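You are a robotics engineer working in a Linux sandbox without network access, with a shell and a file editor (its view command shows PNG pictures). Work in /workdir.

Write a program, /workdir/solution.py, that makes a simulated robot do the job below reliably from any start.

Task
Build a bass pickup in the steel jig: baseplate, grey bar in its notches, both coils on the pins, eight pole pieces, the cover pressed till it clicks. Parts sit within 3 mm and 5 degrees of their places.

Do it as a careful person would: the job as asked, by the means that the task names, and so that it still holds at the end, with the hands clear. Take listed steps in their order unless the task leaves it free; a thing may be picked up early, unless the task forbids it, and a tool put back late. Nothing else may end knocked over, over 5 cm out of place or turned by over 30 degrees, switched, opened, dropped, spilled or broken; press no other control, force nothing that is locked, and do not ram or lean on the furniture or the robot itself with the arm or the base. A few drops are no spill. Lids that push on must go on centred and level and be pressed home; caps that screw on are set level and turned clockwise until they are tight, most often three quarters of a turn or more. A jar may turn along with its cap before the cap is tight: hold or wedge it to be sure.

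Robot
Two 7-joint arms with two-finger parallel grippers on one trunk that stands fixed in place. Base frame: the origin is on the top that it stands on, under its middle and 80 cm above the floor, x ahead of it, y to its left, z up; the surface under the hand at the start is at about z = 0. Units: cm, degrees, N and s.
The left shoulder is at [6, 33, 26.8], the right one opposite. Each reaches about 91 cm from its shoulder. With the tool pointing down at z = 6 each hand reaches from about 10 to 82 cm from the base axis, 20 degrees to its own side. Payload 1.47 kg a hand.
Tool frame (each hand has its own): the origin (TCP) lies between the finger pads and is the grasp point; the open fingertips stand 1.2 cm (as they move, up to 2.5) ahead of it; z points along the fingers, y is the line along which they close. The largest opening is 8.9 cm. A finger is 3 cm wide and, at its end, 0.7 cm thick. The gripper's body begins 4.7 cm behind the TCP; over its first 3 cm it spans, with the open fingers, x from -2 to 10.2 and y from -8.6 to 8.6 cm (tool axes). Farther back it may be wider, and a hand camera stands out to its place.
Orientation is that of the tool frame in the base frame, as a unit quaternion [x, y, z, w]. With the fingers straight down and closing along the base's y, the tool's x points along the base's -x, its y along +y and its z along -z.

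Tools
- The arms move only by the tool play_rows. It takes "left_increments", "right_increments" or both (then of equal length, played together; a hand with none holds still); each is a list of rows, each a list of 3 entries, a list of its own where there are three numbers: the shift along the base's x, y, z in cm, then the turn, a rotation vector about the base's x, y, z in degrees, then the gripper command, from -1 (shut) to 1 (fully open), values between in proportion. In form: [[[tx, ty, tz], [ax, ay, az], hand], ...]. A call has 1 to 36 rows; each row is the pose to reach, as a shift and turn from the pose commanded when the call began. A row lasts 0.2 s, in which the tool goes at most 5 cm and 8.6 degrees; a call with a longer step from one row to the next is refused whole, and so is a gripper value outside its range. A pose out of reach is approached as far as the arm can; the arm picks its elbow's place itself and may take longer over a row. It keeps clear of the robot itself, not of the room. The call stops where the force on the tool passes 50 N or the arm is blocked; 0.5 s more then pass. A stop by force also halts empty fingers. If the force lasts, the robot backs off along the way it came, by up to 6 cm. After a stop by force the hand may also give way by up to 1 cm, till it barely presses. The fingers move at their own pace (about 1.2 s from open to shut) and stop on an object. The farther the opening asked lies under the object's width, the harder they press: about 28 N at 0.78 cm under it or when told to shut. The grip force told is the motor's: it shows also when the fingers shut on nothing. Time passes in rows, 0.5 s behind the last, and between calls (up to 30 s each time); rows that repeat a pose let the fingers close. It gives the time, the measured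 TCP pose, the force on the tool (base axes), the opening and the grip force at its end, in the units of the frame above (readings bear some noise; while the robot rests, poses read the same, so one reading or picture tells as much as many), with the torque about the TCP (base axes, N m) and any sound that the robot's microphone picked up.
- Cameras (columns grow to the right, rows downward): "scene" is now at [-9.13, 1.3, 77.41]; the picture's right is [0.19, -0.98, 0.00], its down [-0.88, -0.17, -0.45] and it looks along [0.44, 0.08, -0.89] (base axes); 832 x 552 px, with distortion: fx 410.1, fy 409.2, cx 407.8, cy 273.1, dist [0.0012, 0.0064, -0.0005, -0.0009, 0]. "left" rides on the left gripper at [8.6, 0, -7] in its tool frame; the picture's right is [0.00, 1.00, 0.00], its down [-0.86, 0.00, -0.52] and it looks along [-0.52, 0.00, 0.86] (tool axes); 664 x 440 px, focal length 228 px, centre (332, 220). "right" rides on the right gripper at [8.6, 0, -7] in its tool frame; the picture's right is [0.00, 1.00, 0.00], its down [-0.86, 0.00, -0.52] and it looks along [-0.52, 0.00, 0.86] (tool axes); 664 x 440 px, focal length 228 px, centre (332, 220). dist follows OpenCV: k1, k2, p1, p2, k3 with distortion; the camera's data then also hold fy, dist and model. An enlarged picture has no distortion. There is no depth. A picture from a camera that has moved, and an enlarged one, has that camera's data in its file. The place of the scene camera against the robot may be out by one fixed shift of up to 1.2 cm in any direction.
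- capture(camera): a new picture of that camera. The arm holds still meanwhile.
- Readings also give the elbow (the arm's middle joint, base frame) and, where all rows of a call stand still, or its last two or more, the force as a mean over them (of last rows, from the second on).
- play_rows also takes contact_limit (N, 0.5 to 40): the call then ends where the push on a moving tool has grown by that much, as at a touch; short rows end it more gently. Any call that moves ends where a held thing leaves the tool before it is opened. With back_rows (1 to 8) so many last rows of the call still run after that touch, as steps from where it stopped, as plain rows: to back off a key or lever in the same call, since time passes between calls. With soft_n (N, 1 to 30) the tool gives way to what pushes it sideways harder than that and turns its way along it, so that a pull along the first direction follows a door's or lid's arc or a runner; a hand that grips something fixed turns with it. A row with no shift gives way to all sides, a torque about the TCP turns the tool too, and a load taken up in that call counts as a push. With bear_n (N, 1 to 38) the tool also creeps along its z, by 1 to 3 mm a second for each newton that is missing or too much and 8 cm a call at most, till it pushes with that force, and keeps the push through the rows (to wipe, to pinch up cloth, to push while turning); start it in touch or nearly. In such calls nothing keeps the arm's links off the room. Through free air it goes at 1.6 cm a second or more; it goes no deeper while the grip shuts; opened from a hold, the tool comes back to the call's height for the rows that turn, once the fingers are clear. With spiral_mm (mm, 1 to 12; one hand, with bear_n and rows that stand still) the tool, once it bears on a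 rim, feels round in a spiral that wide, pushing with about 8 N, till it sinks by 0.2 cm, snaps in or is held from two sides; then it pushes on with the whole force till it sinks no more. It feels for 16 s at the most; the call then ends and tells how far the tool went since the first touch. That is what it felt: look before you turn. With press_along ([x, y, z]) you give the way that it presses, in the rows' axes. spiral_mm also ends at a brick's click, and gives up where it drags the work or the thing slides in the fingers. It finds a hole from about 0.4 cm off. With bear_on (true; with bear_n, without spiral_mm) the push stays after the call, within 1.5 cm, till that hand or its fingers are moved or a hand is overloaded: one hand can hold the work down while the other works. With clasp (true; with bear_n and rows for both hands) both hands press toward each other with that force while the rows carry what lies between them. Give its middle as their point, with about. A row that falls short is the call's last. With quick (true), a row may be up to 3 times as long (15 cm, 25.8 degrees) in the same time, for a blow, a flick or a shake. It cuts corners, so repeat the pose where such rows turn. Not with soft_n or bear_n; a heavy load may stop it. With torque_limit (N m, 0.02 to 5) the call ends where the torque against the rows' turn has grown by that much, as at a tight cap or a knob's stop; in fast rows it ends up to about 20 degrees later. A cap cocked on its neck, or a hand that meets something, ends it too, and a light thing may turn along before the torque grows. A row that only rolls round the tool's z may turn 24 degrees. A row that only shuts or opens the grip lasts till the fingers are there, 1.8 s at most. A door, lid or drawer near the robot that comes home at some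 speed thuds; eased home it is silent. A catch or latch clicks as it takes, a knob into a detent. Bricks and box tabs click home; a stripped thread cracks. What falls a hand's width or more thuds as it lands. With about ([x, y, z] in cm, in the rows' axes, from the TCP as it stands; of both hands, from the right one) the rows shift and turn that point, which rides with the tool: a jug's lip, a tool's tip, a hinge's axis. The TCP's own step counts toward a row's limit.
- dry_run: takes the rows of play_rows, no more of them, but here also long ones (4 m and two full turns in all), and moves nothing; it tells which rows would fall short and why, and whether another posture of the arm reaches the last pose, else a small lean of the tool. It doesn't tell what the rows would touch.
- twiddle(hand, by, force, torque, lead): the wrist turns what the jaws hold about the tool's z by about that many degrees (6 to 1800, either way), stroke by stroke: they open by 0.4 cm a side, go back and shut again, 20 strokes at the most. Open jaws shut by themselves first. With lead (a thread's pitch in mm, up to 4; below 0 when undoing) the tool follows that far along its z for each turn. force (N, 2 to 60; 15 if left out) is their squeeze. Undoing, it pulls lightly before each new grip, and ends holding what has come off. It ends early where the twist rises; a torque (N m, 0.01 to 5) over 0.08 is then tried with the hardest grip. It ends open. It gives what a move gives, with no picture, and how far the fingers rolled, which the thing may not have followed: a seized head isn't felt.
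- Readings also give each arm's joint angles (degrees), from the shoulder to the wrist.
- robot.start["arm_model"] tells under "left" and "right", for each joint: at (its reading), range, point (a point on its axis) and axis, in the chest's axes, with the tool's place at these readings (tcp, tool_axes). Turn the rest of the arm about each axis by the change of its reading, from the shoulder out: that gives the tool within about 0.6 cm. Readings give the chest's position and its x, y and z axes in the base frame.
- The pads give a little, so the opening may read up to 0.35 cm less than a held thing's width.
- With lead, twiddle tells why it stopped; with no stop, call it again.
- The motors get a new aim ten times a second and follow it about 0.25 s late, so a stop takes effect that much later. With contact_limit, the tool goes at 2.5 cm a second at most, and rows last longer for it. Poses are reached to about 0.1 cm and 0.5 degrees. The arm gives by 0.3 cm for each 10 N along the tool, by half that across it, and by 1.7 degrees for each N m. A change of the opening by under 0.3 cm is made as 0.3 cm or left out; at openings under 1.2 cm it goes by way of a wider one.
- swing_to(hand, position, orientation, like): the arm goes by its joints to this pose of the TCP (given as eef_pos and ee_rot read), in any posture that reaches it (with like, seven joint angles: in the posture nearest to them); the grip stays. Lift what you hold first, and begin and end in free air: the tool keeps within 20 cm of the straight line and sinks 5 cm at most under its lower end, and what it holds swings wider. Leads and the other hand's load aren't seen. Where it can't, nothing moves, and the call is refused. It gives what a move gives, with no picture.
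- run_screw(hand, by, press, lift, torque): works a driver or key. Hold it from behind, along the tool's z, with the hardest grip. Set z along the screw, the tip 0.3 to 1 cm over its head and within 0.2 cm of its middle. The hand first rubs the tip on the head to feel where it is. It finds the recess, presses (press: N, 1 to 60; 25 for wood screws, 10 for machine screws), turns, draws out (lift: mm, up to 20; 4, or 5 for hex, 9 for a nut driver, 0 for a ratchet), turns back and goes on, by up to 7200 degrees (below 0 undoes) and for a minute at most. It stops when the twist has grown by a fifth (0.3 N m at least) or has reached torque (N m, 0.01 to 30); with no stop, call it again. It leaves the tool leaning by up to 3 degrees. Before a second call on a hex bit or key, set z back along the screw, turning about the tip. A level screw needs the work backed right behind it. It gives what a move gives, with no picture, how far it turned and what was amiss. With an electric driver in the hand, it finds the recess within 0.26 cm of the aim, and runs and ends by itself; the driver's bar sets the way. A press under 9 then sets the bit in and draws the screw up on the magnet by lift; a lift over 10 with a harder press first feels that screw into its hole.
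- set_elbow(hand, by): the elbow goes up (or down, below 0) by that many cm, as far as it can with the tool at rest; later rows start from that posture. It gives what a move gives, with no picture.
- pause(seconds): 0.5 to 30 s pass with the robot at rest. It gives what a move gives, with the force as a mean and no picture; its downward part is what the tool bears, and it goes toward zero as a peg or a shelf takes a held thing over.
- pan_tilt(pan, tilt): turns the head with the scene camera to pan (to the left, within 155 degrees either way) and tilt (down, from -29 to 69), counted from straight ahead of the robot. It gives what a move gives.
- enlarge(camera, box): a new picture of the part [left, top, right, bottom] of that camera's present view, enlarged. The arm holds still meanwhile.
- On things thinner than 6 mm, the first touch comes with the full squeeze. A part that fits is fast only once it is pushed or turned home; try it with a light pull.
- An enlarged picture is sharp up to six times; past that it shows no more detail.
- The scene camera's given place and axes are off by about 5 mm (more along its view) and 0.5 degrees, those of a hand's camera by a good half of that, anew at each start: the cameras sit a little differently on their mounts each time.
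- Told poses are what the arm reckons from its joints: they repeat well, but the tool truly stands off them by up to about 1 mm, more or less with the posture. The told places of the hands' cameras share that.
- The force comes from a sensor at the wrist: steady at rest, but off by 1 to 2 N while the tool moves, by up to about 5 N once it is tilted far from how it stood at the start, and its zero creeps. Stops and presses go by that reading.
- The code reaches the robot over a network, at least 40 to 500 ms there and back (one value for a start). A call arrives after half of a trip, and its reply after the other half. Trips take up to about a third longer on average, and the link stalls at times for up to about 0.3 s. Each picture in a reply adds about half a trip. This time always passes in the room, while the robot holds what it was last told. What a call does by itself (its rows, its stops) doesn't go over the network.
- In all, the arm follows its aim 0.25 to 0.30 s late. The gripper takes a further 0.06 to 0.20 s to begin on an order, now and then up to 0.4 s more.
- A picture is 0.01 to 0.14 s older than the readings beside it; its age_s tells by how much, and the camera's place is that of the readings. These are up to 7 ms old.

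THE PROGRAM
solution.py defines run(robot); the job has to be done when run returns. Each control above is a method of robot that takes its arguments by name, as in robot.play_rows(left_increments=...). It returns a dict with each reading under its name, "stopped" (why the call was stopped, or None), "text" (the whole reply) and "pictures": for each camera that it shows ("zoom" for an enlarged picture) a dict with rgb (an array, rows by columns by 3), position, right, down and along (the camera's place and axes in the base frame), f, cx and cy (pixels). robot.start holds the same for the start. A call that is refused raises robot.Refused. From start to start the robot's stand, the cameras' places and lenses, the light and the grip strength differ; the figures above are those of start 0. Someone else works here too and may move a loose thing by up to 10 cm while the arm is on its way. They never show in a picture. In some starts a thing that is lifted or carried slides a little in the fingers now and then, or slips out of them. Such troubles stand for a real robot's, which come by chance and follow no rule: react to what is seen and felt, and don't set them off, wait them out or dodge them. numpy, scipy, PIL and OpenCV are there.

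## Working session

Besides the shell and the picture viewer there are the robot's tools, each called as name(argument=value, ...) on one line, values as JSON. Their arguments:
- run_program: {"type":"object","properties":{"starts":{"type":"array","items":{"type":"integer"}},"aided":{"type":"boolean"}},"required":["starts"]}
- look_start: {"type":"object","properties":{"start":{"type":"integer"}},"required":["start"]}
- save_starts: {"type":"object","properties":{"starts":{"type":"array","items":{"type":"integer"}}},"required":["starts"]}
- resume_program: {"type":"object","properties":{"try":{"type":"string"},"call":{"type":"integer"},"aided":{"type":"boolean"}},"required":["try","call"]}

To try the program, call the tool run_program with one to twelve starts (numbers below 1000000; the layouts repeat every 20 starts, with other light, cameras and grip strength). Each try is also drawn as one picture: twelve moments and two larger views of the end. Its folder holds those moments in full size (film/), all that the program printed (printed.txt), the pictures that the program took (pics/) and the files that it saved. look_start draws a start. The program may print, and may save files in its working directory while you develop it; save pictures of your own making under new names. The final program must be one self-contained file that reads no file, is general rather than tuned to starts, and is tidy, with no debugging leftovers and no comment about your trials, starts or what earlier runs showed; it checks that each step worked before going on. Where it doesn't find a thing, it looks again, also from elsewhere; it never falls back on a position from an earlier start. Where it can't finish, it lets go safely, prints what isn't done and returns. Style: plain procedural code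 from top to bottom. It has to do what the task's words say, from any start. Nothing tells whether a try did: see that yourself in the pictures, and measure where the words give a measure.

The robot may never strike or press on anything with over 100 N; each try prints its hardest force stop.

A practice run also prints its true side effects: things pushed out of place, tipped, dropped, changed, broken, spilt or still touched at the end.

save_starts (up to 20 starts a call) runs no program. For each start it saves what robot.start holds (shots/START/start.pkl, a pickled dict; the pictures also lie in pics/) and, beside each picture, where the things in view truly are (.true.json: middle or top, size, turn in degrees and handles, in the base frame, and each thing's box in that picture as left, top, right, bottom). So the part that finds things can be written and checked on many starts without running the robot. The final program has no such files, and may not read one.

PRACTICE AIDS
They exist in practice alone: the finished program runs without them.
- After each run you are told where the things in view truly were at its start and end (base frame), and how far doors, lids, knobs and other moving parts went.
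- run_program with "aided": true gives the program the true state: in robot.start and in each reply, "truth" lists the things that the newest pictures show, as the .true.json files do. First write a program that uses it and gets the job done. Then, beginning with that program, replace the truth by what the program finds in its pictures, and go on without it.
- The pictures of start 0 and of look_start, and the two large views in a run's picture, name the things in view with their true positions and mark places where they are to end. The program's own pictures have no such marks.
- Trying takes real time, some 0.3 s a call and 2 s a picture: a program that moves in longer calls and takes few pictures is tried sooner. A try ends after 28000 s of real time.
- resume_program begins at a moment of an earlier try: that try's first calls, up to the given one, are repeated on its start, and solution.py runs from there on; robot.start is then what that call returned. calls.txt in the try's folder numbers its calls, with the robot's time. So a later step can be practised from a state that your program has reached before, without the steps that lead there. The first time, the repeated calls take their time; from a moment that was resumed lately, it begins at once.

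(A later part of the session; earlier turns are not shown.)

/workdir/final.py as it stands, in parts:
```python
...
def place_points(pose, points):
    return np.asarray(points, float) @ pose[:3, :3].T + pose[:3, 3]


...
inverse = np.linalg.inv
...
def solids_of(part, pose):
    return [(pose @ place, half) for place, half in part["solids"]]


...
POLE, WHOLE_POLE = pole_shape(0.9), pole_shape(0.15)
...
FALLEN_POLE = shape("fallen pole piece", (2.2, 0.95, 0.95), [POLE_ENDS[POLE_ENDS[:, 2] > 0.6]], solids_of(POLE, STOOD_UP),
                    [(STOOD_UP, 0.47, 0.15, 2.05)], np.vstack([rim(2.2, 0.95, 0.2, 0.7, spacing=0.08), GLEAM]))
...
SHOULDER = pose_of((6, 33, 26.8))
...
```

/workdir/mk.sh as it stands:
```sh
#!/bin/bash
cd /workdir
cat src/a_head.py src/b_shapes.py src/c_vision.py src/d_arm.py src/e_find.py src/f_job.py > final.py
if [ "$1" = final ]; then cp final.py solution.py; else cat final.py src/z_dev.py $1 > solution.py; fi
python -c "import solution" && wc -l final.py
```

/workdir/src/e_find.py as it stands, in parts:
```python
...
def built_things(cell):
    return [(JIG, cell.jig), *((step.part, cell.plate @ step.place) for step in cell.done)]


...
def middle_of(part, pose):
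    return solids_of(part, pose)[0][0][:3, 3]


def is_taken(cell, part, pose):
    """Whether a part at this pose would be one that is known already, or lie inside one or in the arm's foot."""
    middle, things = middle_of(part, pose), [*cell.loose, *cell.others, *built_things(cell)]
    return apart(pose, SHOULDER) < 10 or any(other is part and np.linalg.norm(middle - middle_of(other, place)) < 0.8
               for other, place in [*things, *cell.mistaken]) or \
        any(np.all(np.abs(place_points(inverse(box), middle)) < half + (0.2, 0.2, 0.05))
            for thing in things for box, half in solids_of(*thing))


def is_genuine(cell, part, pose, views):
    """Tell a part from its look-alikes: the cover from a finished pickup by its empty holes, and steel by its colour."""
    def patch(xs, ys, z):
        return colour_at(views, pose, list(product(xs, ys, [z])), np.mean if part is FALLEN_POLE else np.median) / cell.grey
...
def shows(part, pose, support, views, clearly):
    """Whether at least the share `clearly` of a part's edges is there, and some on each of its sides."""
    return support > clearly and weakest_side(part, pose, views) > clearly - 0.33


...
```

```bash
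cd /workdir && cat src/f_job.py; cat src/z_dev.py src/y_drop.py src/y_cfg.py
```

```text
# ---------------------------------------------------------------- the steps of the job

def step_of(name, part, place, depth, entry, enough, aside=0.0):
    """`place` is the part's seat on the baseplate. The fingertips reach `depth` under the part's top. Aimed amiss,
    it lands `entry` above its seat, and till there it keeps `aside`; it may be let go once it is down to `enough`."""
    return SimpleNamespace(name=name, part=part, place=pose_of(place), depth=depth, entry=entry, enough=enough, aside=aside)


POLE_STEPS = [step_of(f"pole piece {n + 1}", POLE, (x, y, 0.4), 0.9, 1.85, 1.5)
              for n, (x, y) in enumerate(product(HOLES, (-ROW, ROW)))]
STEPS = [step_of("baseplate", PLATE, (0, 0, 0), 1.76, 0.35, 0.5),
         step_of("bar", BAR, (0, 0, 0.4), 0.47, 0.57, 0.28),
         step_of("first coil", COIL, (0, -ROW, 0.99), 0.9, 0.82, 0.4),
         step_of("second coil", COIL, (0, ROW, 0.99), 0.42, 0.82, 0.62, aside=0.25),
         *POLE_STEPS,
         step_of("cover", COVER, (0, 0, 0.4), 1.7, 1.85, 0.35)]
SETBACKS = 8    # how often one step may go wrong


def is_done(cell, step):
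    return any(step is other for other in cell.done)


def look_at(cell, part, pose, radius):
    """The pose of a part that should lie within `radius` of `pose`, or None if it doesn't."""
    views = [photograph(cell, pose, part["size"] + (2 * radius, 2 * radius, 0))]
    turns = [turn @ moved(pose, *-pose[:3, 3]) for turn in turned([0] if part is POLE else range(-8, 9, 4))]
    guesses = [pose, *search(part, views, pose[:3, 3], radius, turns, count=2)]
    seen, support = best_fit(part, guesses, views, RESTING_SLACK, 0.2, built_solids(cell))
    return seen if support > 0.55 else None


def ways_to_grip(cell, part, pose):
    """Grips to try in turn where something is in the fingers' way: how far from the part's middle, the hand
    turned and pitched by how much, and the least depth at which it holds. Pitched, the fingers' corners grip."""
    if part is FALLEN_POLE:
        square = [yaw_of(cell.jig) - yaw_of(pose) + turn for turn in (0, 90)]
        return [(-1.4, 0, -3, 0.55), (1.4, 0, 0, 0.55),
                *product((1.1, -1.1), square, [0], [0.5]), *product((0.15, 0.65, -0.35), square, [35], [0.7])]
    if part is POLE:
        return list(product((0, 0.9, -0.9), (0, 90), [0], [0.4]))
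    if part is PLATE:
        return [(0, 0, 0, 1.55), (3.8, 0, 0, 1.1), (-3.8, 0, 0, 1.1)]
    return [(share * part["size"][0], 0, 0, 0.7 if part is COVER else 0.26) for share in (0, -0.25, 0.25, -0.4, 0.4)]


def grasp_of(part, pose, along, turn, depth, folded):
    """The part's frame turned to suit the hand, and where the fingertips go. They lean half as much as the part."""
    frame = facing(pose @ level((0, 0, 0), turn), folded)
    tips = pose_of(place_points(frame, (along, 0, part["size"][2] - depth)), difference(frame, flat(frame))[1] / 2)
    return frame, tips @ level((0, 0, 0), yaw_of(frame))


def pick(cell, part, expected, depth):
    """Grip a loose part. Returns its pose in the tool's frame, or None if it isn't there or can't be gripped."""
    folded = apart(expected, SHOULDER) < NEAREST
    above = pose_of((0, 0, max(4, cell.bench + 5 - expected[2, 3] - part["size"][2]) + depth))
    travel(cell, grasp_of(part, expected, 0, 0, depth - 2.5, folded)[1] @ above @ DOWN, part["size"][1] + 0.9, folded)
    pose = look_at(cell, part, expected, 1.0)
    for play, (along, turn, pitch, least) in product((0.9, 0.45), ways_to_grip(cell, part, expected)):
        if pose is None:
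            break
        width = np.abs(level((0, 0, 0), turn)[1, :2]) @ part["size"][:2]
        frame, tips = grasp_of(part, pose, along, turn, depth, folded)
        hand = pose_of(turn=(0, pitch, 0)) @ pose_of((-1.5 * (pitch > 0), 0, fingertip(width))) @ DOWN
        travel(cell, tips @ above @ hand, width + play, folded)
        grasp = tips @ hand
        if not move(cell, grasp, step=0.3, contact_limit=3):
            move(cell, moved(cell.tool, z=fingertip(width) - fingertip(cell.width) + 0.08))
        short, aside = cell.tool[2, 3] - grasp[2, 3], apart(cell.tool, grasp)
        seen = look_at(cell, part, pose, 0.5)
        if seen is not None and apart(seen, pose) < 0.4 and short < depth - least and aside < 0.3:
            set_fingers(cell, part["size"][1] - 1.6)
            if not part["size"][1] - (0.9 if part is PLATE and along else 0.2) < cell.width < width + 0.2:
                break
            cell.held, cell.gripped = part, cell.width
            twist = np.eye(4) if part is POLE or not turn else inverse(frame) @ pose
            grip = inverse(cell.tool @ DOWN) @ seen @ inverse(pose) @ frame
            return DOWN @ pose_of(grip[:3, 3] * (1, 0, 1), (0, difference(grip, np.eye(4))[1][1], 0)) @ twist
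        pose = seen if seen is not None or short < depth else pose
    cell.mistaken += [] if pose is None else [(part, pose)]
    return let_go(cell)


def carry(cell, grip, goal):
    """Lift the held part clear of its neighbours and bring it to `goal`."""
    lowest, hand = corners_of(cell.tool @ grip, cell.held["size"])[:, 2].min(), goal @ inverse(grip)
    height = max(cell.tool[2, 3] + max(1.5, cell.bench + 3.4 - lowest), hand[2, 3])
    lifted = move(cell, at_height(cell.tool, height), step=1.2)
    if not (lifted and move(cell, at_height(hand, height), hand, hand, step=2) and apart(cell.tool, hand) < 1):
        raise Stuck(f"the {cell.held['name']} can't be carried")


def measure_grip(cell, part, grip):
    """The held part's pose in the tool's frame, which changes if it slides; None if it isn't seen."""
    expected = cell.tool @ grip
    view = photograph(cell, moved(expected, z=-0.4), part["size"] + (1.5, 1.5, 0.4))
    slack = (0.04, 0.04, 0.1, 1, 2, 0.1) if part is WHOLE_POLE else (0.15, 0.05, 0.1, 0.5, 2, 0.3)
    pose, support = best_fit(part, [expected @ pose_of((x, 0, 0)) for x in (0, -0.1, 0.1)], [view], slack, 0.12)
    if support < 0.7:
        top = pose_of((0, 0, part["size"][2]))
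        guesses = [moved(expected, z=-slide) @ top @ pose_of(turn=(0, tip, 0)) @ inverse(top)
                   for slide in np.arange(0, 1, 0.15) for tip in range(-18, 19, 6)]
        pose, support = best_fit(part, [pose, *guesses], [view], slack, 0.15)
    return inverse(cell.tool) @ pose if support > 0.5 else None


def room_round(cell, part, spot):
    """How far a part at this spot is from each of the loose ones."""
    outline = place_points(spot, part["edges"][:, :3])[:, :2]
    return np.array([cdist(outline, place_points(pose, other["edges"][:, :3])[:, :2]).min() for other, pose in cell.loose])


def set_aside(cell, grip):
    """Put the held part down where another has left room, to take it up afresh."""
    part = cell.held
    spots = [spot for spot in cell.spots if apart(spot, SHOULDER) > NEAREST + 1 and all(room_round(cell, part, spot) > 2.4)]
    if not spots:
        raise Stuck(f"there is no room to put the {part['name']} down")
    if cell.folded and all(apart(cell.tool, spot) > 20 for spot in spots):
        change_posture(cell)
    spots = [spot @ level((0, 0, 0), turn) for spot in spots for turn in range(0, 360, 90 if part is FALLEN_POLE else 180)]
    spot = max(spots, key=lambda spot: np.cos(np.radians(yaw_of(spot @ inverse(grip) @ DOWN) - POSTURES[cell.folded]["yaw"] - 10)))
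    carry(cell, grip, moved(spot, z=3.4 if cell.folded else 5.2))
    move(cell, moved(spot, z=-0.5) @ inverse(grip), step=0.2, contact_limit=3)
    pose = at_height(flat(cell.tool @ grip), cell.bench)
    let_go(cell)
    cell.loose.append((part, pose))


def lower_into(cell, step, seat, grip):
    """Lower the held part into its seat, feeling round for it if it lands on a rim. Returns whether it went in."""
    goal = seat @ inverse(grip)
    approach = [seat @ pose_of((0, step.aside, step.entry + height)) @ inverse(grip) for height in (0.9, 0.25)]
    if move(cell, *approach, step=0.25, contact_limit=4):
        move(cell, at_height(goal, cell.tool[2, 3]), moved(goal, z=-0.3), step=0.1, contact_limit=6)
    if step.enough < cell.tool[2, 3] - goal[2, 3] < step.entry + 0.3:
        command(cell, "play_rows", left_increments=rows_of([cell.tool] * 2, cell.tool, cell.opening),
                bear_n=8, spiral_mm=3, press_along=[0, 0, -1])
    return cell.tool[2, 3] - goal[2, 3] < step.enough and apart(cell.tool, goal) < 0.4


def put_in(cell, step, grip):
    """Bring the held part over its seat, see how it sits in the fingers, and lower it in.
    A fallen pole piece is stood up by turning the hand on its side."""
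    part, seat, upright = WHOLE_POLE if step.part is POLE else step.part, cell.plate @ step.place, np.eye(4)
    if cell.held is FALLEN_POLE:
        outward = seat[:2, 3] - SHOULDER[:2, 3]
        seat, upright = level(seat[:3, 3], np.degrees(np.arctan2(outward[1], outward[0])) + 50), STOOD_UP
        carry(cell, grip, level(moved(seat, z=4)[:3, 3], 90))
        carry(cell, grip, moved(seat, z=6))
    for _ in range(2):
        carry(cell, grip, moved(seat, z=step.entry + 1.3) @ inverse(upright))
        seen = measure_grip(cell, part, grip @ upright)
        if seen is None:
            break
        grip = seen @ inverse(upright)
        if tilt_of(cell.tool @ seen) > 6:
            break
        if lower_into(cell, step, seat, seen):
            if part is COVER:
                move(cell, moved(cell.tool, z=-1.3), step=0.1, contact_limit=30)
            return let_go(cell)
    return set_aside(cell, grip)


def press_cover(cell):
    """Press on both margins of the cover with the fingertips."""
    on_top = cell.plate @ pose_of((0, 0, 2.6 + fingertip(3.9))) @ DOWN
    travel(cell, moved(on_top, z=1.5), 3.9)
    move(cell, moved(on_top, z=-1.5), step=0.1, contact_limit=36)
    let_go(cell)


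def inspect(cell, steps):
    """Measure the jig and what it holds anew, and note which of these steps' parts are in their seats."""
    stack = joined([(step.part, step.place) for step in STEPS if is_done(cell, step) or step is steps[0]])
    for _ in range(2):
        views = []
        for side in (-3.5, 3.5):
            travel(cell, cell.jig @ pose_of((2.5, side, 10)) @ DOWN, cell.opening)
            views.append(photograph(cell, moved(cell.jig, z=2), (14.8, 9.2, 2)))
        jig, support = fit(JIG, cell.jig, views, RESTING_SLACK, 0.25, solids_of(stack, cell.plate))
        if support > 0.55:
            break
        follow_jig(cell)
    else:
        jig = cell.jig
    plate = at_height(flat(jig @ inverse(cell.jig) @ cell.plate), cell.plate[2, 3])
    cell.jig = at_height(flat(jig), cell.bench)
    guesses = [plate @ pose_of((x, 0, 0)) for x in (0, -0.12, 0.12)]
    seen, support = best_fit(stack, guesses, views, (0.1, 0.1, 0.02, 0.05, 0.05, 1), 0.12, solids_of(JIG, cell.jig))
    cell.plate = flat(seen) if support > 0.5 and apart(seen, cell.jig) < 0.3 else plate
    cell.done = [step for step in cell.done if not any(step is other for other in steps)]
    for step in steps:
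        if is_seated(cell, step, views):
            cell.done.append(step)


def sits_at(pose, seat):
    shift, turn = difference(facing(pose), seat)
    return np.abs(shift).max() < 0.2 and np.linalg.norm(turn) < 2.5


def is_seated(cell, step, views):
    seat = cell.plate @ step.place
    slack = (0.06, 0.06, 0.15, 0.5, 0.5, 0.1) if step.part is POLE else (0.1, 0.1, 0.15, 1, 1, 1)
    seen, support = fit(step.part, seat, views, slack, 0.15, built_solids(cell))
    if step.part is POLE:
        top, coil = (colour_at(views, seat, [(r * np.cos(a), r * np.sin(a), z) for a in range(12)])
                     for r, z in ((0.25, 2.2), (0.8, 1.85)))
        support *= top[2] > 1.15 * coil[2]
    return support > 0.6 and sits_at(seen, seat)


def fit_part(cell, step, part, pose):
    """One attempt to take a loose part to its seat, or else to take a neighbour that hems it in out of the way.
    Returns where the part that was handled is, if that is not known for sure."""
    try:
        grip = pick(cell, part, pose, step.depth)
        room = room_round(cell, part, pose)
        if grip is None and any(room < 3) and look_at(cell, part, pose, 0.8) is not None:
            cell.loose.append((part, pose))
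            part, pose = cell.loose.pop(room.argmin())
            grip = pick(cell, part, pose, min(0.9, part["size"][2] - 0.1))
            if grip is not None and not (part is step.part is POLE):
                return set_aside(cell, grip)
        if grip is None:
            return pose
        awkward = part is FALLEN_POLE and (grip[0, 3] > -1.25 or grip[0, 0] > -0.99)
        if cell.folded or awkward or tilt_of(cell.tool @ grip) > 5:
            return set_aside(cell, grip)
        put_in(cell, step, grip)
    except Slipped:
        let_go(cell)
    return cell.tool


def build(cell):
    lost_at, setbacks = None, 0
    while len(cell.done) < len(STEPS):
        step, *later = [step for step in STEPS if not is_done(cell, step)]
        part, pose = choose_part(cell, step.part, 1 + sum(other.part is step.part for other in later), lost_at)
        cell.clicked = cell.clicked and step.part is COVER
        if part is step.part and sits_at(pose, cell.plate @ step.place):
            cell.done.append(step)
        else:
            lost_at = fit_part(cell, step, part, pose)
            if apart(cell.tool, cell.jig) < 9:
                inspect(cell, [step, *(other for other in POLE_STEPS if step.part is POLE and other is not step)])
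        if is_done(cell, step):
            lost_at, setbacks, cell.mistaken = None, 0, []
        elif (setbacks := setbacks + 1) > SETBACKS:
            raise Stuck(f"the {step.name} doesn't go into its place")
    for _ in range(2):
        if not cell.clicked:
            press_cover(cell)
    if not cell.clicked:
        cell.done.pop()
        raise Stuck("the cover doesn't click")


def new_cell(robot, tool, lens):
    """All that is known of the robot and the work."""
    return SimpleNamespace(robot=robot, tool=tool, lens=lens, seat=inverse(tool) @ lens["told"], mount=np.eye(4),
                           width=WIDE_OPEN, opening=WIDE_OPEN, folded=False, held=None, gripped=0.0, clicked=False,
                           bench=0.0, grey=None, jig=None, plate=None,
                           done=[], loose=[], others=[], mistaken=[], spots=[])


def run(robot):
    cell = new_cell(robot, hand_pose(robot.start, "left"), make_view(robot.start["pictures"]["left"]))
    try:
        rough = spot_jig(cell)
        right = hand_pose(robot.start, "right")
        parked = right.copy()
        parked[:3, 3] = (44, rough[1, 3] - 30, 55)
        command(cell, "play_rows", right_increments=rows_of(path_through(right, [parked], 4.5), right, WIDE_OPEN))
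        swing(cell, (*rough[:2, 3], 28), folded=False)
        measure_jig(cell, rough)
        take_stock(cell)
        build(cell)
        print("The pickup is built and its cover has clicked.")
    except (Stuck, robot.Refused) as reason:
        print(f"Stopped: {reason}. Not done:", ", ".join(step.name for step in STEPS if not is_done(cell, step)))
    if cell.held:
        cell.held = None
        move(cell, at_height(cell.tool, 0), step=0.25, contact_limit=3)
        let_go(cell)
    move(cell, at_height(cell.tool, max(cell.tool[2, 3], cell.bench + 22)))


# ================= DEV ONLY
import sys as _sys, pickle as _pickle, time as _time, traceback as _tb
_D = dict(n=0, t=0, F=None, truth=None, cell=None, ev=[])
def _log(*a):
    if _D['F'] is None: _D['F'] = open('log.txt', 'w')
    print(f"{_D['t']:.0f}", *a, file=_D['F'], flush=True)
def _p(T): return '(%.2f %.2f %.2f y%.1f t%.1f)' % (*T[:3, 3], yaw_of(T), tilt_of(T)) if T is not None else 'None'
def _who(k=2):
    f = _sys._getframe(k); o = []
    while f and len(o) < 2:
        n = f.f_code.co_name
        if not n.startswith(('_', '<')) and n not in ('move', 'command', 'best_fit', 'photograph', 'fit'): o.append(n)
        f = f.f_back
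    return '<'.join(o)
_command, _photograph, _fit, _best_fit, _confirm, _inspect, _run, _genuine, _lower, _choose = command, photograph, fit, best_fit, confirm, inspect, run, is_genuine, lower_into, choose_part
def command(cell, control, **a):
    _D['cell'] = cell
    if 'spiral_mm' in a: _D['spiral'] = cell.tool
    t0 = _time.time()
    try: r = _command(cell, control, **a)
    except Slipped:
        _log('SLIPPED', _who(), _p(cell.tool)); _D['ev'].append('slip@%d' % _D['t']); raise
    k = control[:4] + ('C' if 'contact_limit' in a else ''); _D.setdefault('real', {}); _D['real'][k] = _D['real'].get(k, 0) + _time.time() - t0
    _D['t'] = r.get('t', _D['t']); _D['truth'] = r.get('truth'); _D['r'] = r
    if control == 'enlarge': _D['pic'] = r['pictures']['zoom']
    if 'left_eef_pos' in r:
        _log('   .', _who(), control if control != 'play_rows' else '', _p(cell.tool @ DOWN), 'w', cell.width, 'F', r['left_wrist_force'], (r['stopped'] or '')[15:60].replace('(left hand): the ', ''), [l for l in r['text'].splitlines() if 'heard' in l] or '', np.round(r['left_joint angles']).astype(int).tolist())
    return r
def photograph(cell, pose, size):
    v = _photograph(cell, pose, size); _D['n'] += 1; v['n'] = _D['n']; who = _who()
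    _log('PIC', _D['n'], who)
    if _D['truth'] and who.startswith('overlook<search') and _D.get('tt') != str(_D['truth'])[:2000] and _D['n'] % 3 == 0:
        T = _D['truth']; T = T['things'] if isinstance(T, dict) else T
        _log('  truth', [(t['name'].split()[-1], *np.round(t['centre'], 1).tolist(), t.get('yaw')) for t in T if t['name'].split()[-1] in _D['kind'].split()])
    pic = {**_D['pic'], 'rgb': cv2.imencode('.jpg', np.asarray(_D['pic']['rgb'], np.uint8), [1, 97, cv2.IMWRITE_JPEG_SAMPLING_FACTOR, cv2.IMWRITE_JPEG_SAMPLING_FACTOR_444])[1]}
    _pickle.dump(dict(pic=pic, tool=cell.tool, width=cell.width, mount=cell.mount, pose=pose, size=size, who=who, truth=_D['truth'], bench=cell.bench, grey=cell.grey, held=cell.held and cell.held['name'],
                      spots=cell.spots, jig=cell.jig, plate=cell.plate, done=[s.name for s in cell.done], loose=[(p['name'], T) for p, T in cell.loose], ignored=[(p['name'], T) for p, T in cell.others]), open('p%03d.pkl' % _D['n'], 'wb'))
    return v
def fit(part, guess, views, slack, reach=0.15, screens=()):
    p, s = _fit(part, guess, views, slack, reach, screens); who = _who()
    if not _D.get('quiet') and not who.startswith('sightings'):
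        d, a = difference(p, guess); _log('  fit', who, part['name'], '%.2f' % s, _p(p), 'd', np.round(d, 2), np.round(a, 1))
    _D.setdefault('sup', {})[tuple(p[:2, 3])] = s; _D['last'] = (p, s)
    return p, s
def best_fit(part, guesses, views, slack, reach, screens=()):
    _D['quiet'] = 1; p, s = _best_fit(part, guesses, views, slack, reach, screens); _D['quiet'] = 0
    d, a = difference(p, guesses[0]); _log('  best', _who(), part['name'], '%.2f' % s, _p(p), 'd', np.round(d, 2), np.round(a, 1))
    return p, s
_weak = weakest_side
def weakest_side(part, pose, views):
    w = _weak(part, pose, views); _D.setdefault('weak', {})[tuple(pose[:2, 3])] = w; _D['w'] = w; return w
def is_genuine(cell, part, pose, views):
    g = _genuine(cell, part, pose, views); k = tuple(pose[:2, 3])
    if g or part is not FALLEN_POLE or 'confirm' in _who(): _log('  found', part['name'], '%.2f/%.2f' % (_D['sup'].get(k, 0), _D.get('weak', {}).get(k, 0)), _p(pose), 'ok' if g else 'FAKE')
    return g
def confirm(cell, part, guess):
    _D['w'] = -1; p = _confirm(cell, part, guess); _log('CONFIRM', part['name'], 'weak %.2f' % _D['w'], _p(p)); return p
def lower_into(cell, step, seat, grip):
    _D['spiral'] = None; ok = _lower(cell, step, seat, grip); d = ((cell.tool @ grip) - seat)[:3, 3]
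    _log('LOWER', step.name, ok, 'off', np.round(d, 2), 'SPIRAL from %s' % np.round((_D['spiral'] @ grip - seat)[:3, 3], 2) if _D['spiral'] is not None else '')
    if _D['spiral'] is not None or not ok: _D['ev'].append(step.name.replace(' piece ', '') + (':spiral' if ok else ':FAIL'))
    return ok
_seated = is_seated
def is_seated(cell, step, views):
    _D['quiet'] = step.part is POLE; ok = _seated(cell, step, views); _D['quiet'] = 0
    if step.part is POLE:
        top, coil = (colour_at(views, cell.plate @ step.place, [(r * np.cos(a), r * np.sin(a), z) for a in range(12)]) for r, z in ((0.25, 2.2), (0.8, 1.85)))
        _log('  pole', step.name[-1], int(ok), '%.2f' % _D['last'][1], np.round(_D['last'][0][:3, 3] - (cell.plate @ step.place)[:3, 3], 2), 'blue %.2f' % (top[2] / coil[2]), top.astype(int), coil.astype(int))
    return ok
def choose_part(cell, kind, needed, lost_at):
    _D['kind'] = kind['name']
    if lost_at is not None: _D['ev'].append('lost:%s@%d' % (kind['name'], _D['t']))
    r = _choose(cell, kind, needed, lost_at); _log('CHOSE', r[0]['name'], _p(r[1])); return r
def run(robot):
    t0 = _time.time()
    try: _run(robot)
    except Exception: print(_tb.format_exc()[-700:])
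    _log('REAL', {k: round(v) for k, v in _D['real'].items()}, 'cpu', round(_time.process_time()))
    print('t', _D['t'], 'real', round(_time.time() - t0), 'pics', _D['n'], ' '.join(_D['ev']))
# dev: induced drops
_carry = carry
_rng = np.random.default_rng(int(_time.time() * 1000) % 100000)
def carry(cell, grip, goal):
    start, hand = cell.tool @ grip, goal @ inverse(grip)
    if apart(start, goal) > 3 and _who().startswith('put_in') and _rng.random() < _DROP.get(cell.held['name'], 0) and _D.get('drops', 0) < _DROP['max']:
        _D['drops'] = _D.get('drops', 0) + 1
        height = max(cell.tool[2, 3] + max(0, cell.bench + 3.4 - start[2, 3]), hand[2, 3])
        move(cell, at_height(cell.tool, height), step=1.2)
        path = path_through(cell.tool, [at_height(hand, height), hand], 2)
        k = int(_rng.integers(0, len(path))); name = cell.held['name']; w = cell.width; cell.held = None
        rows = rows_of(path[:k + 2], cell.tool, cell.opening)
        for r in rows[k:]: r[2] = 2 * (w + 0.8) / WIDE_OPEN - 1
        cell.opening = w + 0.8
        command(cell, 'play_rows', left_increments=rows)
        _log('DROPPED', name, k, len(path), _p(cell.tool)); _D['ev'].append('DROP:%s@%d' % (name.split()[0], _D['t']))
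        raise Slipped
    return _carry(cell, grip, goal)
_DROP = {'pole piece': 0.6, 'max': 4}
SETBACKS = 4
```

```bash
cd /workdir && python - <<'EOF'
import re
p='src/e_find.py'; s=open(p).read()
old=s[s.index('def is_taken'):s.index('def is_genuine')]
new='''def is_taken(cell, part, pose):
    """Whether a part at this pose would be one that is known already, or lie where none can:
    inside another thing, in the foot of an arm or under the table."""
    middle, things = middle_of(part, pose), [*cell.loose, *cell.others, *built_things(cell)]
    known = any(other is part and np.linalg.norm(middle - middle_of(other, place)) < 0.8
                for other, place in [*things, *cell.mistaken])
    inside = any(np.all(np.abs(place_points(inverse(box), middle)) < half + (0.2, 0.2, 0.05))
                 for thing in things for box, half in solids_of(*thing))
    return known or inside or np.hypot(middle[0] - SHOULDER[0, 3], abs(middle[1]) - SHOULDER[1, 3]) < 10 or middle[2] < -0.3


'''
s=s.replace(old,new)
s=s.replace('''    if shows(part, pose, support, views, 0.55 if part is FALLEN_POLE else 0.62) and \\
            is_genuine(cell, part, pose, views) and not is_taken(cell, part, pose):
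''','''    clear = shows(part, pose, support, views, 0.55 if part is FALLEN_POLE else 0.75 if part is POLE else 0.62)
    if clear and is_genuine(cell, part, pose, views) and not is_taken(cell, part, pose):
''')
open(p,'w').write(s)
EOF
cat > src/y_cfg.py <<'EOF'
_DROP = {'baseplate': 0.5, 'bar': 0.6, 'coil': 0.45, 'cover': 0.6, 'pole piece': 0.0, 'max': 5}
EOF
./mk.sh "src/y_drop.py src/y_cfg.py"; ls; ls runs 2>/dev/null | tail -5
```

```text
1042 final.py
aided1.py
aided2.py
ba.py
dims.py
dv.py
final.py
kin.py
lib0.py
lib1.py
lib2.py
mk.sh
mkres.py
mont.py
pics
pm.py
pm2.py
runs
sh.py
shots
solution.py
src
src_old1
src_old2
start0
t1.py
t10.py
t11.py
t12.py
t13.py
t14.py
t15.py
t16.py
t17.py
t18.py
t19.py
t2.py
t20.py
t21.py
t22.py
t23.py
t24.py
t25.py
t26.py
t3.py
t4.py
t5.py
t6.py
t7.py
t8.py
t9.py
tl.py
v
027_start26
028_start0
028_start13
028_start26
028_start8
```

run_program(starts=[27,29,30])

```text
start 27: the program ran to its end; ended at 795 s after 231 calls; force stops 0; side effects: none; picture: runs/029_start27/film.png
truly, at the start (base frame, cm): brass baseplate middle [34.7, 21.5, 2.5], turned -90.0 degrees; grey bar middle [20.8, 21.5, 2.6], turned -90.0 degrees; copper coil middle [26.7, 21.5, 2.2], turned -90.0 degrees; copper coil middle [31.7, 11.0, 2.2], turned 0.0 degrees; pole piece middle [20.7, -14.0, 2.7], turned -90.0 degrees; pole piece middle [20.7, -18.2, 2.7], turned -90.0 degrees; pole piece middle [20.7, -22.4, 2.7], turned -90.0 degrees; pole piece middle [20.7, -26.6, 2.7], turned -90.0 degrees; pole piece middle [24.9, -14.0, 2.7], turned -90.0 degrees; pole piece middle [24.9, -18.2, 2.7], turned -90.0 degrees; pole piece middle [24.9, -22.4, 2.7], turned -90.0 degrees; pole piece middle [24.9, -26.6, 2.7],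 turned -90.0 degrees; black pickup cover middle [33.0, -15.0, 2.7], turned 0.0 degrees; black neck bolt middle [45.0, 24.0, 4.0], turned -98.0 degrees; pencil middle [47.5, 7.0, 0.8], turned -82.0 degrees; mahogany trial block middle [45.0, 24.0, 1.8], turned -98.0 degrees
truly, at the end (base frame, cm): brass baseplate middle [28.2, -1.5, 4.3], turned -90.0 degrees; grey bar middle [30.3, 3.0, 5.0], turned -101.0 degrees; copper coil middle [26.7, 21.5, 2.2], turned -90.0 degrees; copper coil middle [31.7, 11.0, 2.2], turned 0.0 degrees; pole piece middle [20.7, -14.0, 2.7], turned -90.0 degrees; pole piece middle [20.7, -18.2, 2.7], turned -90.0 degrees; pole piece middle [20.7, -22.4, 2.7], turned -90.0 degrees; pole piece middle [20.7, -26.6, 2.7], turned -90.0 degrees; pole piece middle [24.9, -14.0, 2.7], turned -90.0 degrees; pole piece middle [24.9, -18.2, 2.7], turned -90.0 degrees; pole piece middle [24.9, -22.4, 2.7], turned -90.0 degrees; pole piece middle [24.9, -26.6, 2.7], turned -90.0 degrees; black pickup cover middle [33.0, -15.0, 2.7], turned 0.0 degrees; long hex key middle [42.6, -28.6, 1.4], turned -12.0 degrees; steel threaded insert middle [42.5, -15.0, 1.0], turned -70.0 degrees; pickup assembly board middle [28.2, -1.5, 2.3], turned -90.0 degrees
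truly, parts that move: left bench drawer slides from 0 (shut) to 340 (open) mm: 0 at the start, 0 to 0 on the way, 0 at the end; right bench drawer slides from 0 (shut) to 340 (open) mm: 0 at the start, 0 to 0 on the way, 0 at the end
Stopped: no bar can be found. Not done: bar, first coil, second coil, pole piece 1, pole piece 2, pole piece 3, pole piece 4, pole piece 5, pole piece 6, pole piece 7, pole piece 8, cover
t 795.1 real 1278 pics 99 DROP:bar@169 lost:bar@174

start 29: the program ran to its end; ended at 1315 s after 497 calls; force stops 1, the hardest at 51 N; side effects: none; picture: runs/029_start29/film.png
truly, at the start (base frame, cm): brass baseplate middle [34.7, 26.5, 2.5], turned -90.0 degrees; grey bar middle [20.8, 26.5, 2.6], turned -90.0 degrees; copper coil middle [26.7, 26.5, 2.2], turned -90.0 degrees; copper coil middle [31.7, 16.0, 2.2], turned 0.0 degrees; pole piece middle [20.7, -9.0, 2.7], turned -90.0 degrees; pole piece middle [20.7, -13.2, 2.7], turned -90.0 degrees; pole piece middle [20.7, -17.4, 2.7], turned -90.0 degrees; pole piece middle [20.7, -21.6, 2.7], turned -90.0 degrees; pole piece middle [24.9, -9.0, 2.7], turned -90.0 degrees; pole piece middle [24.9, -13.2, 2.7], turned -90.0 degrees; pole piece middle [24.9, -17.4, 2.7], turned -90.0 degrees; pole piece middle [24.9, -21.6, 2.7], turned -90.0 degrees; black pickup cover middle [33.0, -10.0, 2.7], turned 0.0 degrees; black neck bolt middle [45.0, 29.0, 4.0], turned -98.0 degrees; pencil middle [47.5, 12.0, 0.8], turned -82.0 degrees; mahogany trial block middle [45.0, 29.0, 1.8], turned -98.0 degrees
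truly, at the end (base frame, cm): brass baseplate middle [28.1, 3.4, 4.3], turned -90.0 degrees; copper coil middle [29.4, 3.4, 5.0], turned -90.0 degrees; copper coil middle [26.9, 3.4, 5.0], turned -90.0 degrees; pole piece middle [26.9, 0.5, 4.9], turned -89.0 degrees; pole piece middle [26.9, 2.4, 4.9], turned -90.0 degrees; pole piece middle [26.9, 4.3, 4.9], turned -89.0 degrees; pole piece middle [26.9, 6.2, 4.9], turned -90.0 degrees; pole piece middle [29.4, 0.5, 4.9], turned -90.0 degrees; pole piece middle [29.4, 2.4, 4.9], turned -90.0 degrees; pole piece middle [29.4, 4.3, 4.9], turned -90.0 degrees; pole piece middle [29.3, 6.2, 4.9], turned -90.0 degrees; black pickup cover middle [28.1, 3.4, 4.9], turned -90.0 degrees; steel pickup jig middle [28.2, 3.4, 2.7], turned -90.0 degrees; pickup assembly board middle [28.2, 3.4, 2.3], turned -90.0 degrees; cardboard sheet middle [33.8, 2.9, 0.2], turned -89.0 degrees; brass threaded insert middle [45.5, -1.6, 1.0], turned -70.0 degrees
truly, parts that move: left bench drawer slides from 0 (shut) to 340 (open) mm: 0 at the start, 0 to 0 on the way, 0 at the end; right bench drawer slides from 0 (shut) to 340 (open) mm: 0 at the start, 0 to 0 on the way, 0 at the end
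The pickup is built and its cover has clicked.
t 1314.9 real 2018 pics 173 DROP:bar@179 lost:bar@185 DROP:bar@691 DROP:coil@717 lost:coil@723 DROP:coil@838 lost:coil@841 DROP:coil@925 lost:coil@928 second coil:spiral cover:spiral

start 30: the program ran to its end; ended at 950 s after 289 calls; force stops 0; side effects: none; picture: runs/029_start30/film.png
truly, at the start (base frame, cm): brass baseplate middle [34.7, 36.5, 2.5], turned -90.0 degrees; grey bar middle [20.8, 36.5, 2.6], turned -90.0 degrees; copper coil middle [26.7, 36.5, 2.2], turned -90.0 degrees; copper coil middle [31.7, 26.0, 2.2], turned 0.0 degrees; pole piece middle [20.7, 1.0, 2.7], turned -90.0 degrees; pole piece middle [20.7, -3.2, 2.7], turned -90.0 degrees; pole piece middle [20.7, -7.4, 2.7], turned -90.0 degrees; pole piece middle [20.7, -11.6, 2.7], turned -90.0 degrees; pole piece middle [24.9, 1.0, 2.7], turned -90.0 degrees; pole piece middle [24.9, -3.2, 2.7], turned -90.0 degrees; pole piece middle [24.9, -7.4, 2.7], turned -90.0 degrees; pole piece middle [24.9, -11.6, 2.7], turned -90.0 degrees; black pickup cover middle [33.0, 0.0, 2.7], turned 0.0 degrees; pine block middle [58.5, -8.0, 1.7], turned -85.0 degrees; maple offcut middle [57.5, 6.5, 0.9], turned -97.0 degrees; steel threaded insert middle [42.5, 0.0, 1.0], turned -70.0 degrees
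truly, at the end (base frame, cm): brass baseplate middle [28.2, 13.5, 4.3], turned -90.0 degrees; grey bar middle [29.9, 20.8, 4.3], turned -88.0 degrees; copper coil middle [26.7, 36.5, 2.2], turned -90.0 degrees; copper coil middle [31.7, 26.0, 2.2], turned 0.0 degrees; pole piece middle [20.7, 1.0, 2.7], turned -90.0 degrees; pole piece middle [20.7, -3.2, 2.7], turned -90.0 degrees; pole piece middle [20.7, -7.4, 2.7], turned -90.0 degrees; pole piece middle [20.7, -11.6, 2.7], turned -90.0 degrees; pole piece middle [24.9, 1.0, 2.7], turned -90.0 degrees; pole piece middle [24.9, -3.2, 2.7], turned -90.0 degrees; pole piece middle [24.9, -7.4, 2.7], turned -90.0 degrees; pole piece middle [24.9, -11.6, 2.7], turned -90.0 degrees; black pickup cover middle [33.0, 0.0, 2.7], turned 0.0 degrees; yellow cloth middle [30.7, 55.9, 2.0], its own corners [[34.5, 57.6, 0.1], [28.2, 64.8, 0.1], [34.9, 58.8, 0.1], [28.2, 44.6, 0.4]], 23% lying open; black neck bolt middle [45.0, 39.0, 4.0], turned -98.0 degrees; mahogany trial block middle [45.0, 39.0, 1.8], turned -98.0 degrees
truly, parts that move: left bench drawer slides from 0 (shut) to 340 (open) mm: 0 at the start, 0 to 0 on the way, 0 at the end; right bench drawer slides from 0 (shut) to 340 (open) mm: 0 at the start, 0 to 0 on the way, 0 at the end
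Stopped: no bar can be found. Not done: bar, first coil, second coil, pole piece 1, pole piece 2, pole piece 3, pole piece 4, pole piece 5, pole piece 6, pole piece 7, pole piece 8, cover
t 949.7 real 1570 pics 127 DROP:bar@177 lost:bar@183 lost:bar@190
```

```bash
cd /workdir && for r in 029_start27 029_start30; do echo == $r; awk '/DROPPED/{f=1} f' runs/$r/log.txt | grep -v '^[0-9]*    \.' | head -60 | cut -c1-170; done; cat sh.py
```

```text
== 029_start27
169 DROPPED bar 10 14 (28.71 0.18 8.32 y-89.7 t0.3)
173 PIC 23 inspect<build
175 PIC 24 inspect<build
175   fit inspect<build jig 0.89 (28.18 -1.56 1.64 y90.1 t0.0) d [-0.01 -0.    0.01] [-0. -0. -0.]
175   best inspect<build stack 0.73 (28.16 -1.54 3.45 y90.2 t0.0) d [-0.01  0.01 -0.  ] [-0.  -0.   0.1]
175   fit is_seated<is_seated bar 0.23 (28.19 -1.55 3.88 y90.6 t0.6) d [ 0.02 -0.    0.03] [ 0.6 -0.   0.4]
177 PIC 25 overlook<search_area
179 PIC 26 overlook<search_area
181 PIC 27 overlook<search_area
181   found bar 0.72/0.39 (28.12 -9.17 1.22 y-0.0 t0.0) FAKE
181   found bar 0.63/0.48 (28.42 -9.17 2.38 y0.2 t0.0) FAKE
181   found bar 0.52/0.21 (30.33 -1.06 3.89 y90.0 t0.3) FAKE
208 PIC 28 overlook<search_area
210 PIC 29 overlook<search_area
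212 PIC 30 overlook<search_area
212   found bar 0.77/0.34 (28.06 -9.12 0.34 y0.1 t0.0) FAKE
212   found bar 0.71/0.31 (28.39 -9.13 2.60 y0.0 t0.0) FAKE
212   found bar 0.61/0.20 (30.31 -0.93 3.61 y89.6 t3.2) FAKE
242 PIC 31 overlook<search_area
244 PIC 32 overlook<search_area
245 PIC 33 overlook<search_area
266 PIC 34 overlook<search_area
268 PIC 35 overlook<search_area
269 PIC 36 overlook<search_area
292 PIC 37 overlook<search_area
294 PIC 38 overlook<search_area
296 PIC 39 overlook<search_area
318 PIC 40 overlook<search_area
319 PIC 41 overlook<search_area
321 PIC 42 overlook<search_area
321   found bar 0.65/0.28 (34.59 -30.95 0.73 y-0.0 t0.0) FAKE
321   found bar 0.61/0.25 (33.17 -30.96 0.69 y-0.1 t0.0) FAKE
321   found bar 0.59/0.18 (33.10 -30.78 3.71 y-0.1 t0.0) FAKE
321   found bar 0.56/0.31 (33.96 -30.87 2.08 y0.6 t0.0) FAKE
343 PIC 43 overlook<search_area
344 PIC 44 overlook<search_area
346 PIC 45 overlook<search_area
366 PIC 46 overlook<search_area
368 PIC 47 overlook<search_area
370 PIC 48 overlook<search_area
393 PIC 49 overlook<search_area
395 PIC 50 overlook<search_area
397 PIC 51 overlook<search_area
418 PIC 52 overlook<search_area
420 PIC 53 overlook<search_area
422 PIC 54 overlook<search_area
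443 PIC 55 overlook<search_area
445 PIC 56 overlook<search_area
447 PIC 57 overlook<search_area
469 PIC 58 overlook<search_area
471 PIC 59 overlook<search_area
473 PIC 60 overlook<search_area
488 PIC 61 overlook<search_area
490 PIC 62 overlook<search_area
492 PIC 63 overlook<search_area
502 PIC 64 overlook<search_area
504 PIC 65 overlook<search_area
506 PIC 66 overlook<search_area
530 PIC 67 overlook<search_area
531 PIC 68 overlook<search_area
== 029_start30
177 DROPPED bar 8 13 (29.28 17.24 8.33 y-89.8 t0.4)
182 PIC 23 inspect<build
184 PIC 24 inspect<build
184   fit inspect<build jig 0.90 (28.18 13.44 1.62 y90.1 t0.0) d [-0.01  0.01  0.  ] [ 0.  -0.   0.1]
184   best inspect<build stack 0.73 (28.20 13.50 3.41 y90.1 t0.0) d [-0.    0.01 -0.03] [-0.  0. -0.]
184   fit is_seated<is_seated bar 0.23 (28.19 13.49 3.90 y89.8 t0.2) d [-0.01 -0.01  0.08] [ 0.2 -0.  -0.2]
184 CHOSE bar (30.65 -10.85 1.28 y89.9 t0.0)
187 PIC 25 look_at<pick
187   best look_at<pick bar 0.54 (30.68 -10.87 1.28 y90.0 t0.0) d [ 0.04 -0.02  0.  ] [-0.   0.   0.1]
192 PIC 26 overlook<search_area
194 PIC 27 overlook<search_area
196 PIC 28 overlook<search_area
196   found bar 0.67/0.30 (34.20 -16.10 2.15 y-0.1 t0.0) FAKE
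196   found bar 0.67/0.22 (32.59 -16.10 2.14 y-0.2 t0.0) FAKE
196   found bar 0.67/0.23 (34.57 -15.84 -0.26 y-0.1 t0.0) FAKE
196   found bar 0.61/0.34 (30.67 -10.86 1.24 y89.9 t0.0) ok
218 PIC 29 overlook<confirm
220 PIC 30 overlook<confirm
222 PIC 31 overlook<confirm
222   best confirm<confirm bar 0.57 (30.68 -9.28 1.13 y89.9 t0.2) d [ 0.01  1.58 -0.11] [ 0.2 -0.   0. ]
222 CONFIRM bar weak -1.00 None
222   found bar 0.67/0.25 (33.54 -16.13 2.38 y-0.3 t1.3) FAKE
222   found bar 0.64/0.33 (34.42 -16.06 1.78 y1.0 t9.4) FAKE
222   found bar 0.59/0.20 (33.21 -15.96 0.90 y1.2 t16.2) FAKE
222   found bar 0.59/0.32 (30.67 -12.32 1.29 y89.8 t2.7) ok
235 PIC 32 overlook<confirm
237 PIC 33 overlook<confirm
239 PIC 34 overlook<confirm
239   best confirm<confirm bar 0.50 (30.68 -12.32 1.10 y89.9 t0.4) d [ 0.01  0.   -0.19] [-2.3  0.   0. ]
239 CONFIRM bar weak -1.00 None
239   found bar 0.53/0.23 (30.67 -8.56 1.08 y90.1 t11.4) ok
244 PIC 35 overlook<confirm
246 PIC 36 overlook<confirm
248 PIC 37 overlook<confirm
248   best confirm<confirm bar 0.52 (30.68 -9.22 1.03 y89.9 t0.5) d [ 0.01 -0.66 -0.05] [11.9 -0.  -0.2]
248 CONFIRM bar weak -1.00 None
254 PIC 38 overlook<search_area
256 PIC 39 overlook<search_area
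258 PIC 40 overlook<search_area
258   found bar 0.60/0.30 (34.24 -15.90 1.53 y0.0 t0.0) FAKE
258   found bar 0.54/0.26 (32.92 -15.91 1.53 y0.0 t0.0) FAKE
258   found bar 0.56/0.43 (30.51 -11.17 0.00 y92.5 t22.5) ok
285 PIC 41 overlook<confirm
287 PIC 42 overlook<confirm
289 PIC 43 overlook<confirm
289   best confirm<confirm bar 0.43 (30.68 -11.68 0.92 y91.8 t29.1) d [ 0.17 -0.5   0.92] [-6.5 -1.4 -0.1]
289 CONFIRM bar weak -1.00 None
294 PIC 44 overlook<search_area
296 PIC 45 overlook<search_area
298 PIC 46 overlook<search_area
298   found bar 0.61/0.39 (32.06 -18.82 5.72 y0.7 t0.0) FAKE
320 PIC 47 overlook<search_area
322 PIC 48 overlook<search_area
324 PIC 49 overlook<search_area
324   found bar 0.55/0.20 (35.83 -15.91 1.24 y-0.2 t0.0) FAKE
347 PIC 50 overlook<search_area
349 PIC 51 overlook<search_area
351 PIC 52 overlook<search_area
374 PIC 53 overlook<search_area
376 PIC 54 overlook<search_area
from dv import *
run,cols,sc=sys.argv[1],int(sys.argv[2]),float(sys.argv[3]); ims=[]
for n in sys.argv[4:]:
    rr,_,k=n.rpartition(':'); r=P(rr or run,int(k)); im=draw(r['v'],[]); cv2.putText(im,n+' '+r['who'],(5,20),0,.7,(0,0,255),2); ims.append(im)
sheet(ims,cols,sc=sc)
```

```bash
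cd /workdir && cat dv.py; python sh.py 029_start27 3 0.9 25 26 27 029_start30:23 029_start30:24 029_start30:26
```

```text
import glob,pickle,os,sys,time
for f in ('a_head','b_shapes','c_vision','d_arm','e_find','f_job'): exec(open(f'/workdir/src/{f}.py').read())
PARTS={p['name']:p for p in (JIG,PLATE,BAR,COIL,POLE,COVER,FALLEN_POLE)}
def rundir(s): return sorted(glob.glob(f'/workdir/runs/01[45]_start{s}'))[-1]
def recs(d,tag):
    d=rundir(d) if isinstance(d,int) else '/workdir/runs/'+d
    return [pickle.load(open(f,'rb')) for f in sorted(glob.glob(f'{d}/z*_{tag}.pkl'))]
def tool(r):
    T=pose_of(r['pos']); T[:3,:3]=Rotation.from_quat(r['rot']).as_matrix(); return T
def vw(r,mount=np.eye(4)): return make_view(r['pic'],mount,finger_boxes(tool(r),r['width']))
def tr(r,name,near=None):
    T=r['truth']; T=T['things'] if isinstance(T,dict) else T
    c=[t for t in T if t['name'].endswith(name)]
    if near is None: near=np.array(r['pos'])-[0,0,2]
    return min(c,key=lambda t:np.linalg.norm(np.array(t['centre'])[:len(near)]-near)) if c else None
def rdir(run): return sorted(glob.glob(f'/workdir/runs/*{run}'))[-1]
def P(run,n):
    r=pickle.load(open(f'{rdir(run)}/p{n:03d}.pkl','rb')); r['pic']['rgb']=cv2.imdecode(r['pic']['rgb'],1); r['n']=n
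    r['v']=make_view(r['pic'],r['mount'],finger_boxes(r['tool'],r['width']))
    r['done']=[s for s in STEPS if s.name in r.get('done',[])]
    for k in('loose','ignored'): r[k]=[(PARTS[a],b) for a,b in r[k]]
    r['cell']=SimpleNamespace(**{k:r.get(k) for k in('jig','plate','done','loose','ignored','bench','grey','tool')},held=PARTS.get(r['held']),others=r['ignored'],mistaken=[])
    return r
def pics(run,who=''):
    return [int(l.split()[2]) for l in open(rdir(run)+'/log.txt') if ' PIC ' in l and who in l]
def draw(view,items,scale=1):
    im=cv2.resize(view['rgb'].astype(np.uint8)[:,:,::-1],None,fx=scale,fy=scale,interpolation=cv2.INTER_CUBIC).copy()
    for it in items:
        part,pose=it[:2]
        P,_=visible_edges(part,pose,view,it[2] if len(it)>2 else ())
        if len(P):
          for u in (project(view,place_points(pose,P))+.5)*scale-.5: cv2.circle(im,(int(round(u[0]*16)),int(round(u[1]*16))),12,(0,255,0),-1,cv2.LINE_AA,4)
    return im
def sheet(ims,cols,out='/workdir/v/a.png',sc=1):
    ims=[cv2.resize(i,(int(664*sc),int(440*sc)),interpolation=cv2.INTER_AREA) for i in ims]
    while len(ims)%cols: ims.append(np.zeros_like(ims[0]))
    cv2.imwrite(out,np.vstack([np.hstack(ims[i:i+cols]) for i in range(0,len(ims),cols)]))
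def ps(T): return '(%.2f %.2f %.2f y%.1f t%.1f)' % (*T[:3, 3], yaw_of(T), tilt_of(T))
np.set_printoptions(precision=3,suppress=True,linewidth=160)
```

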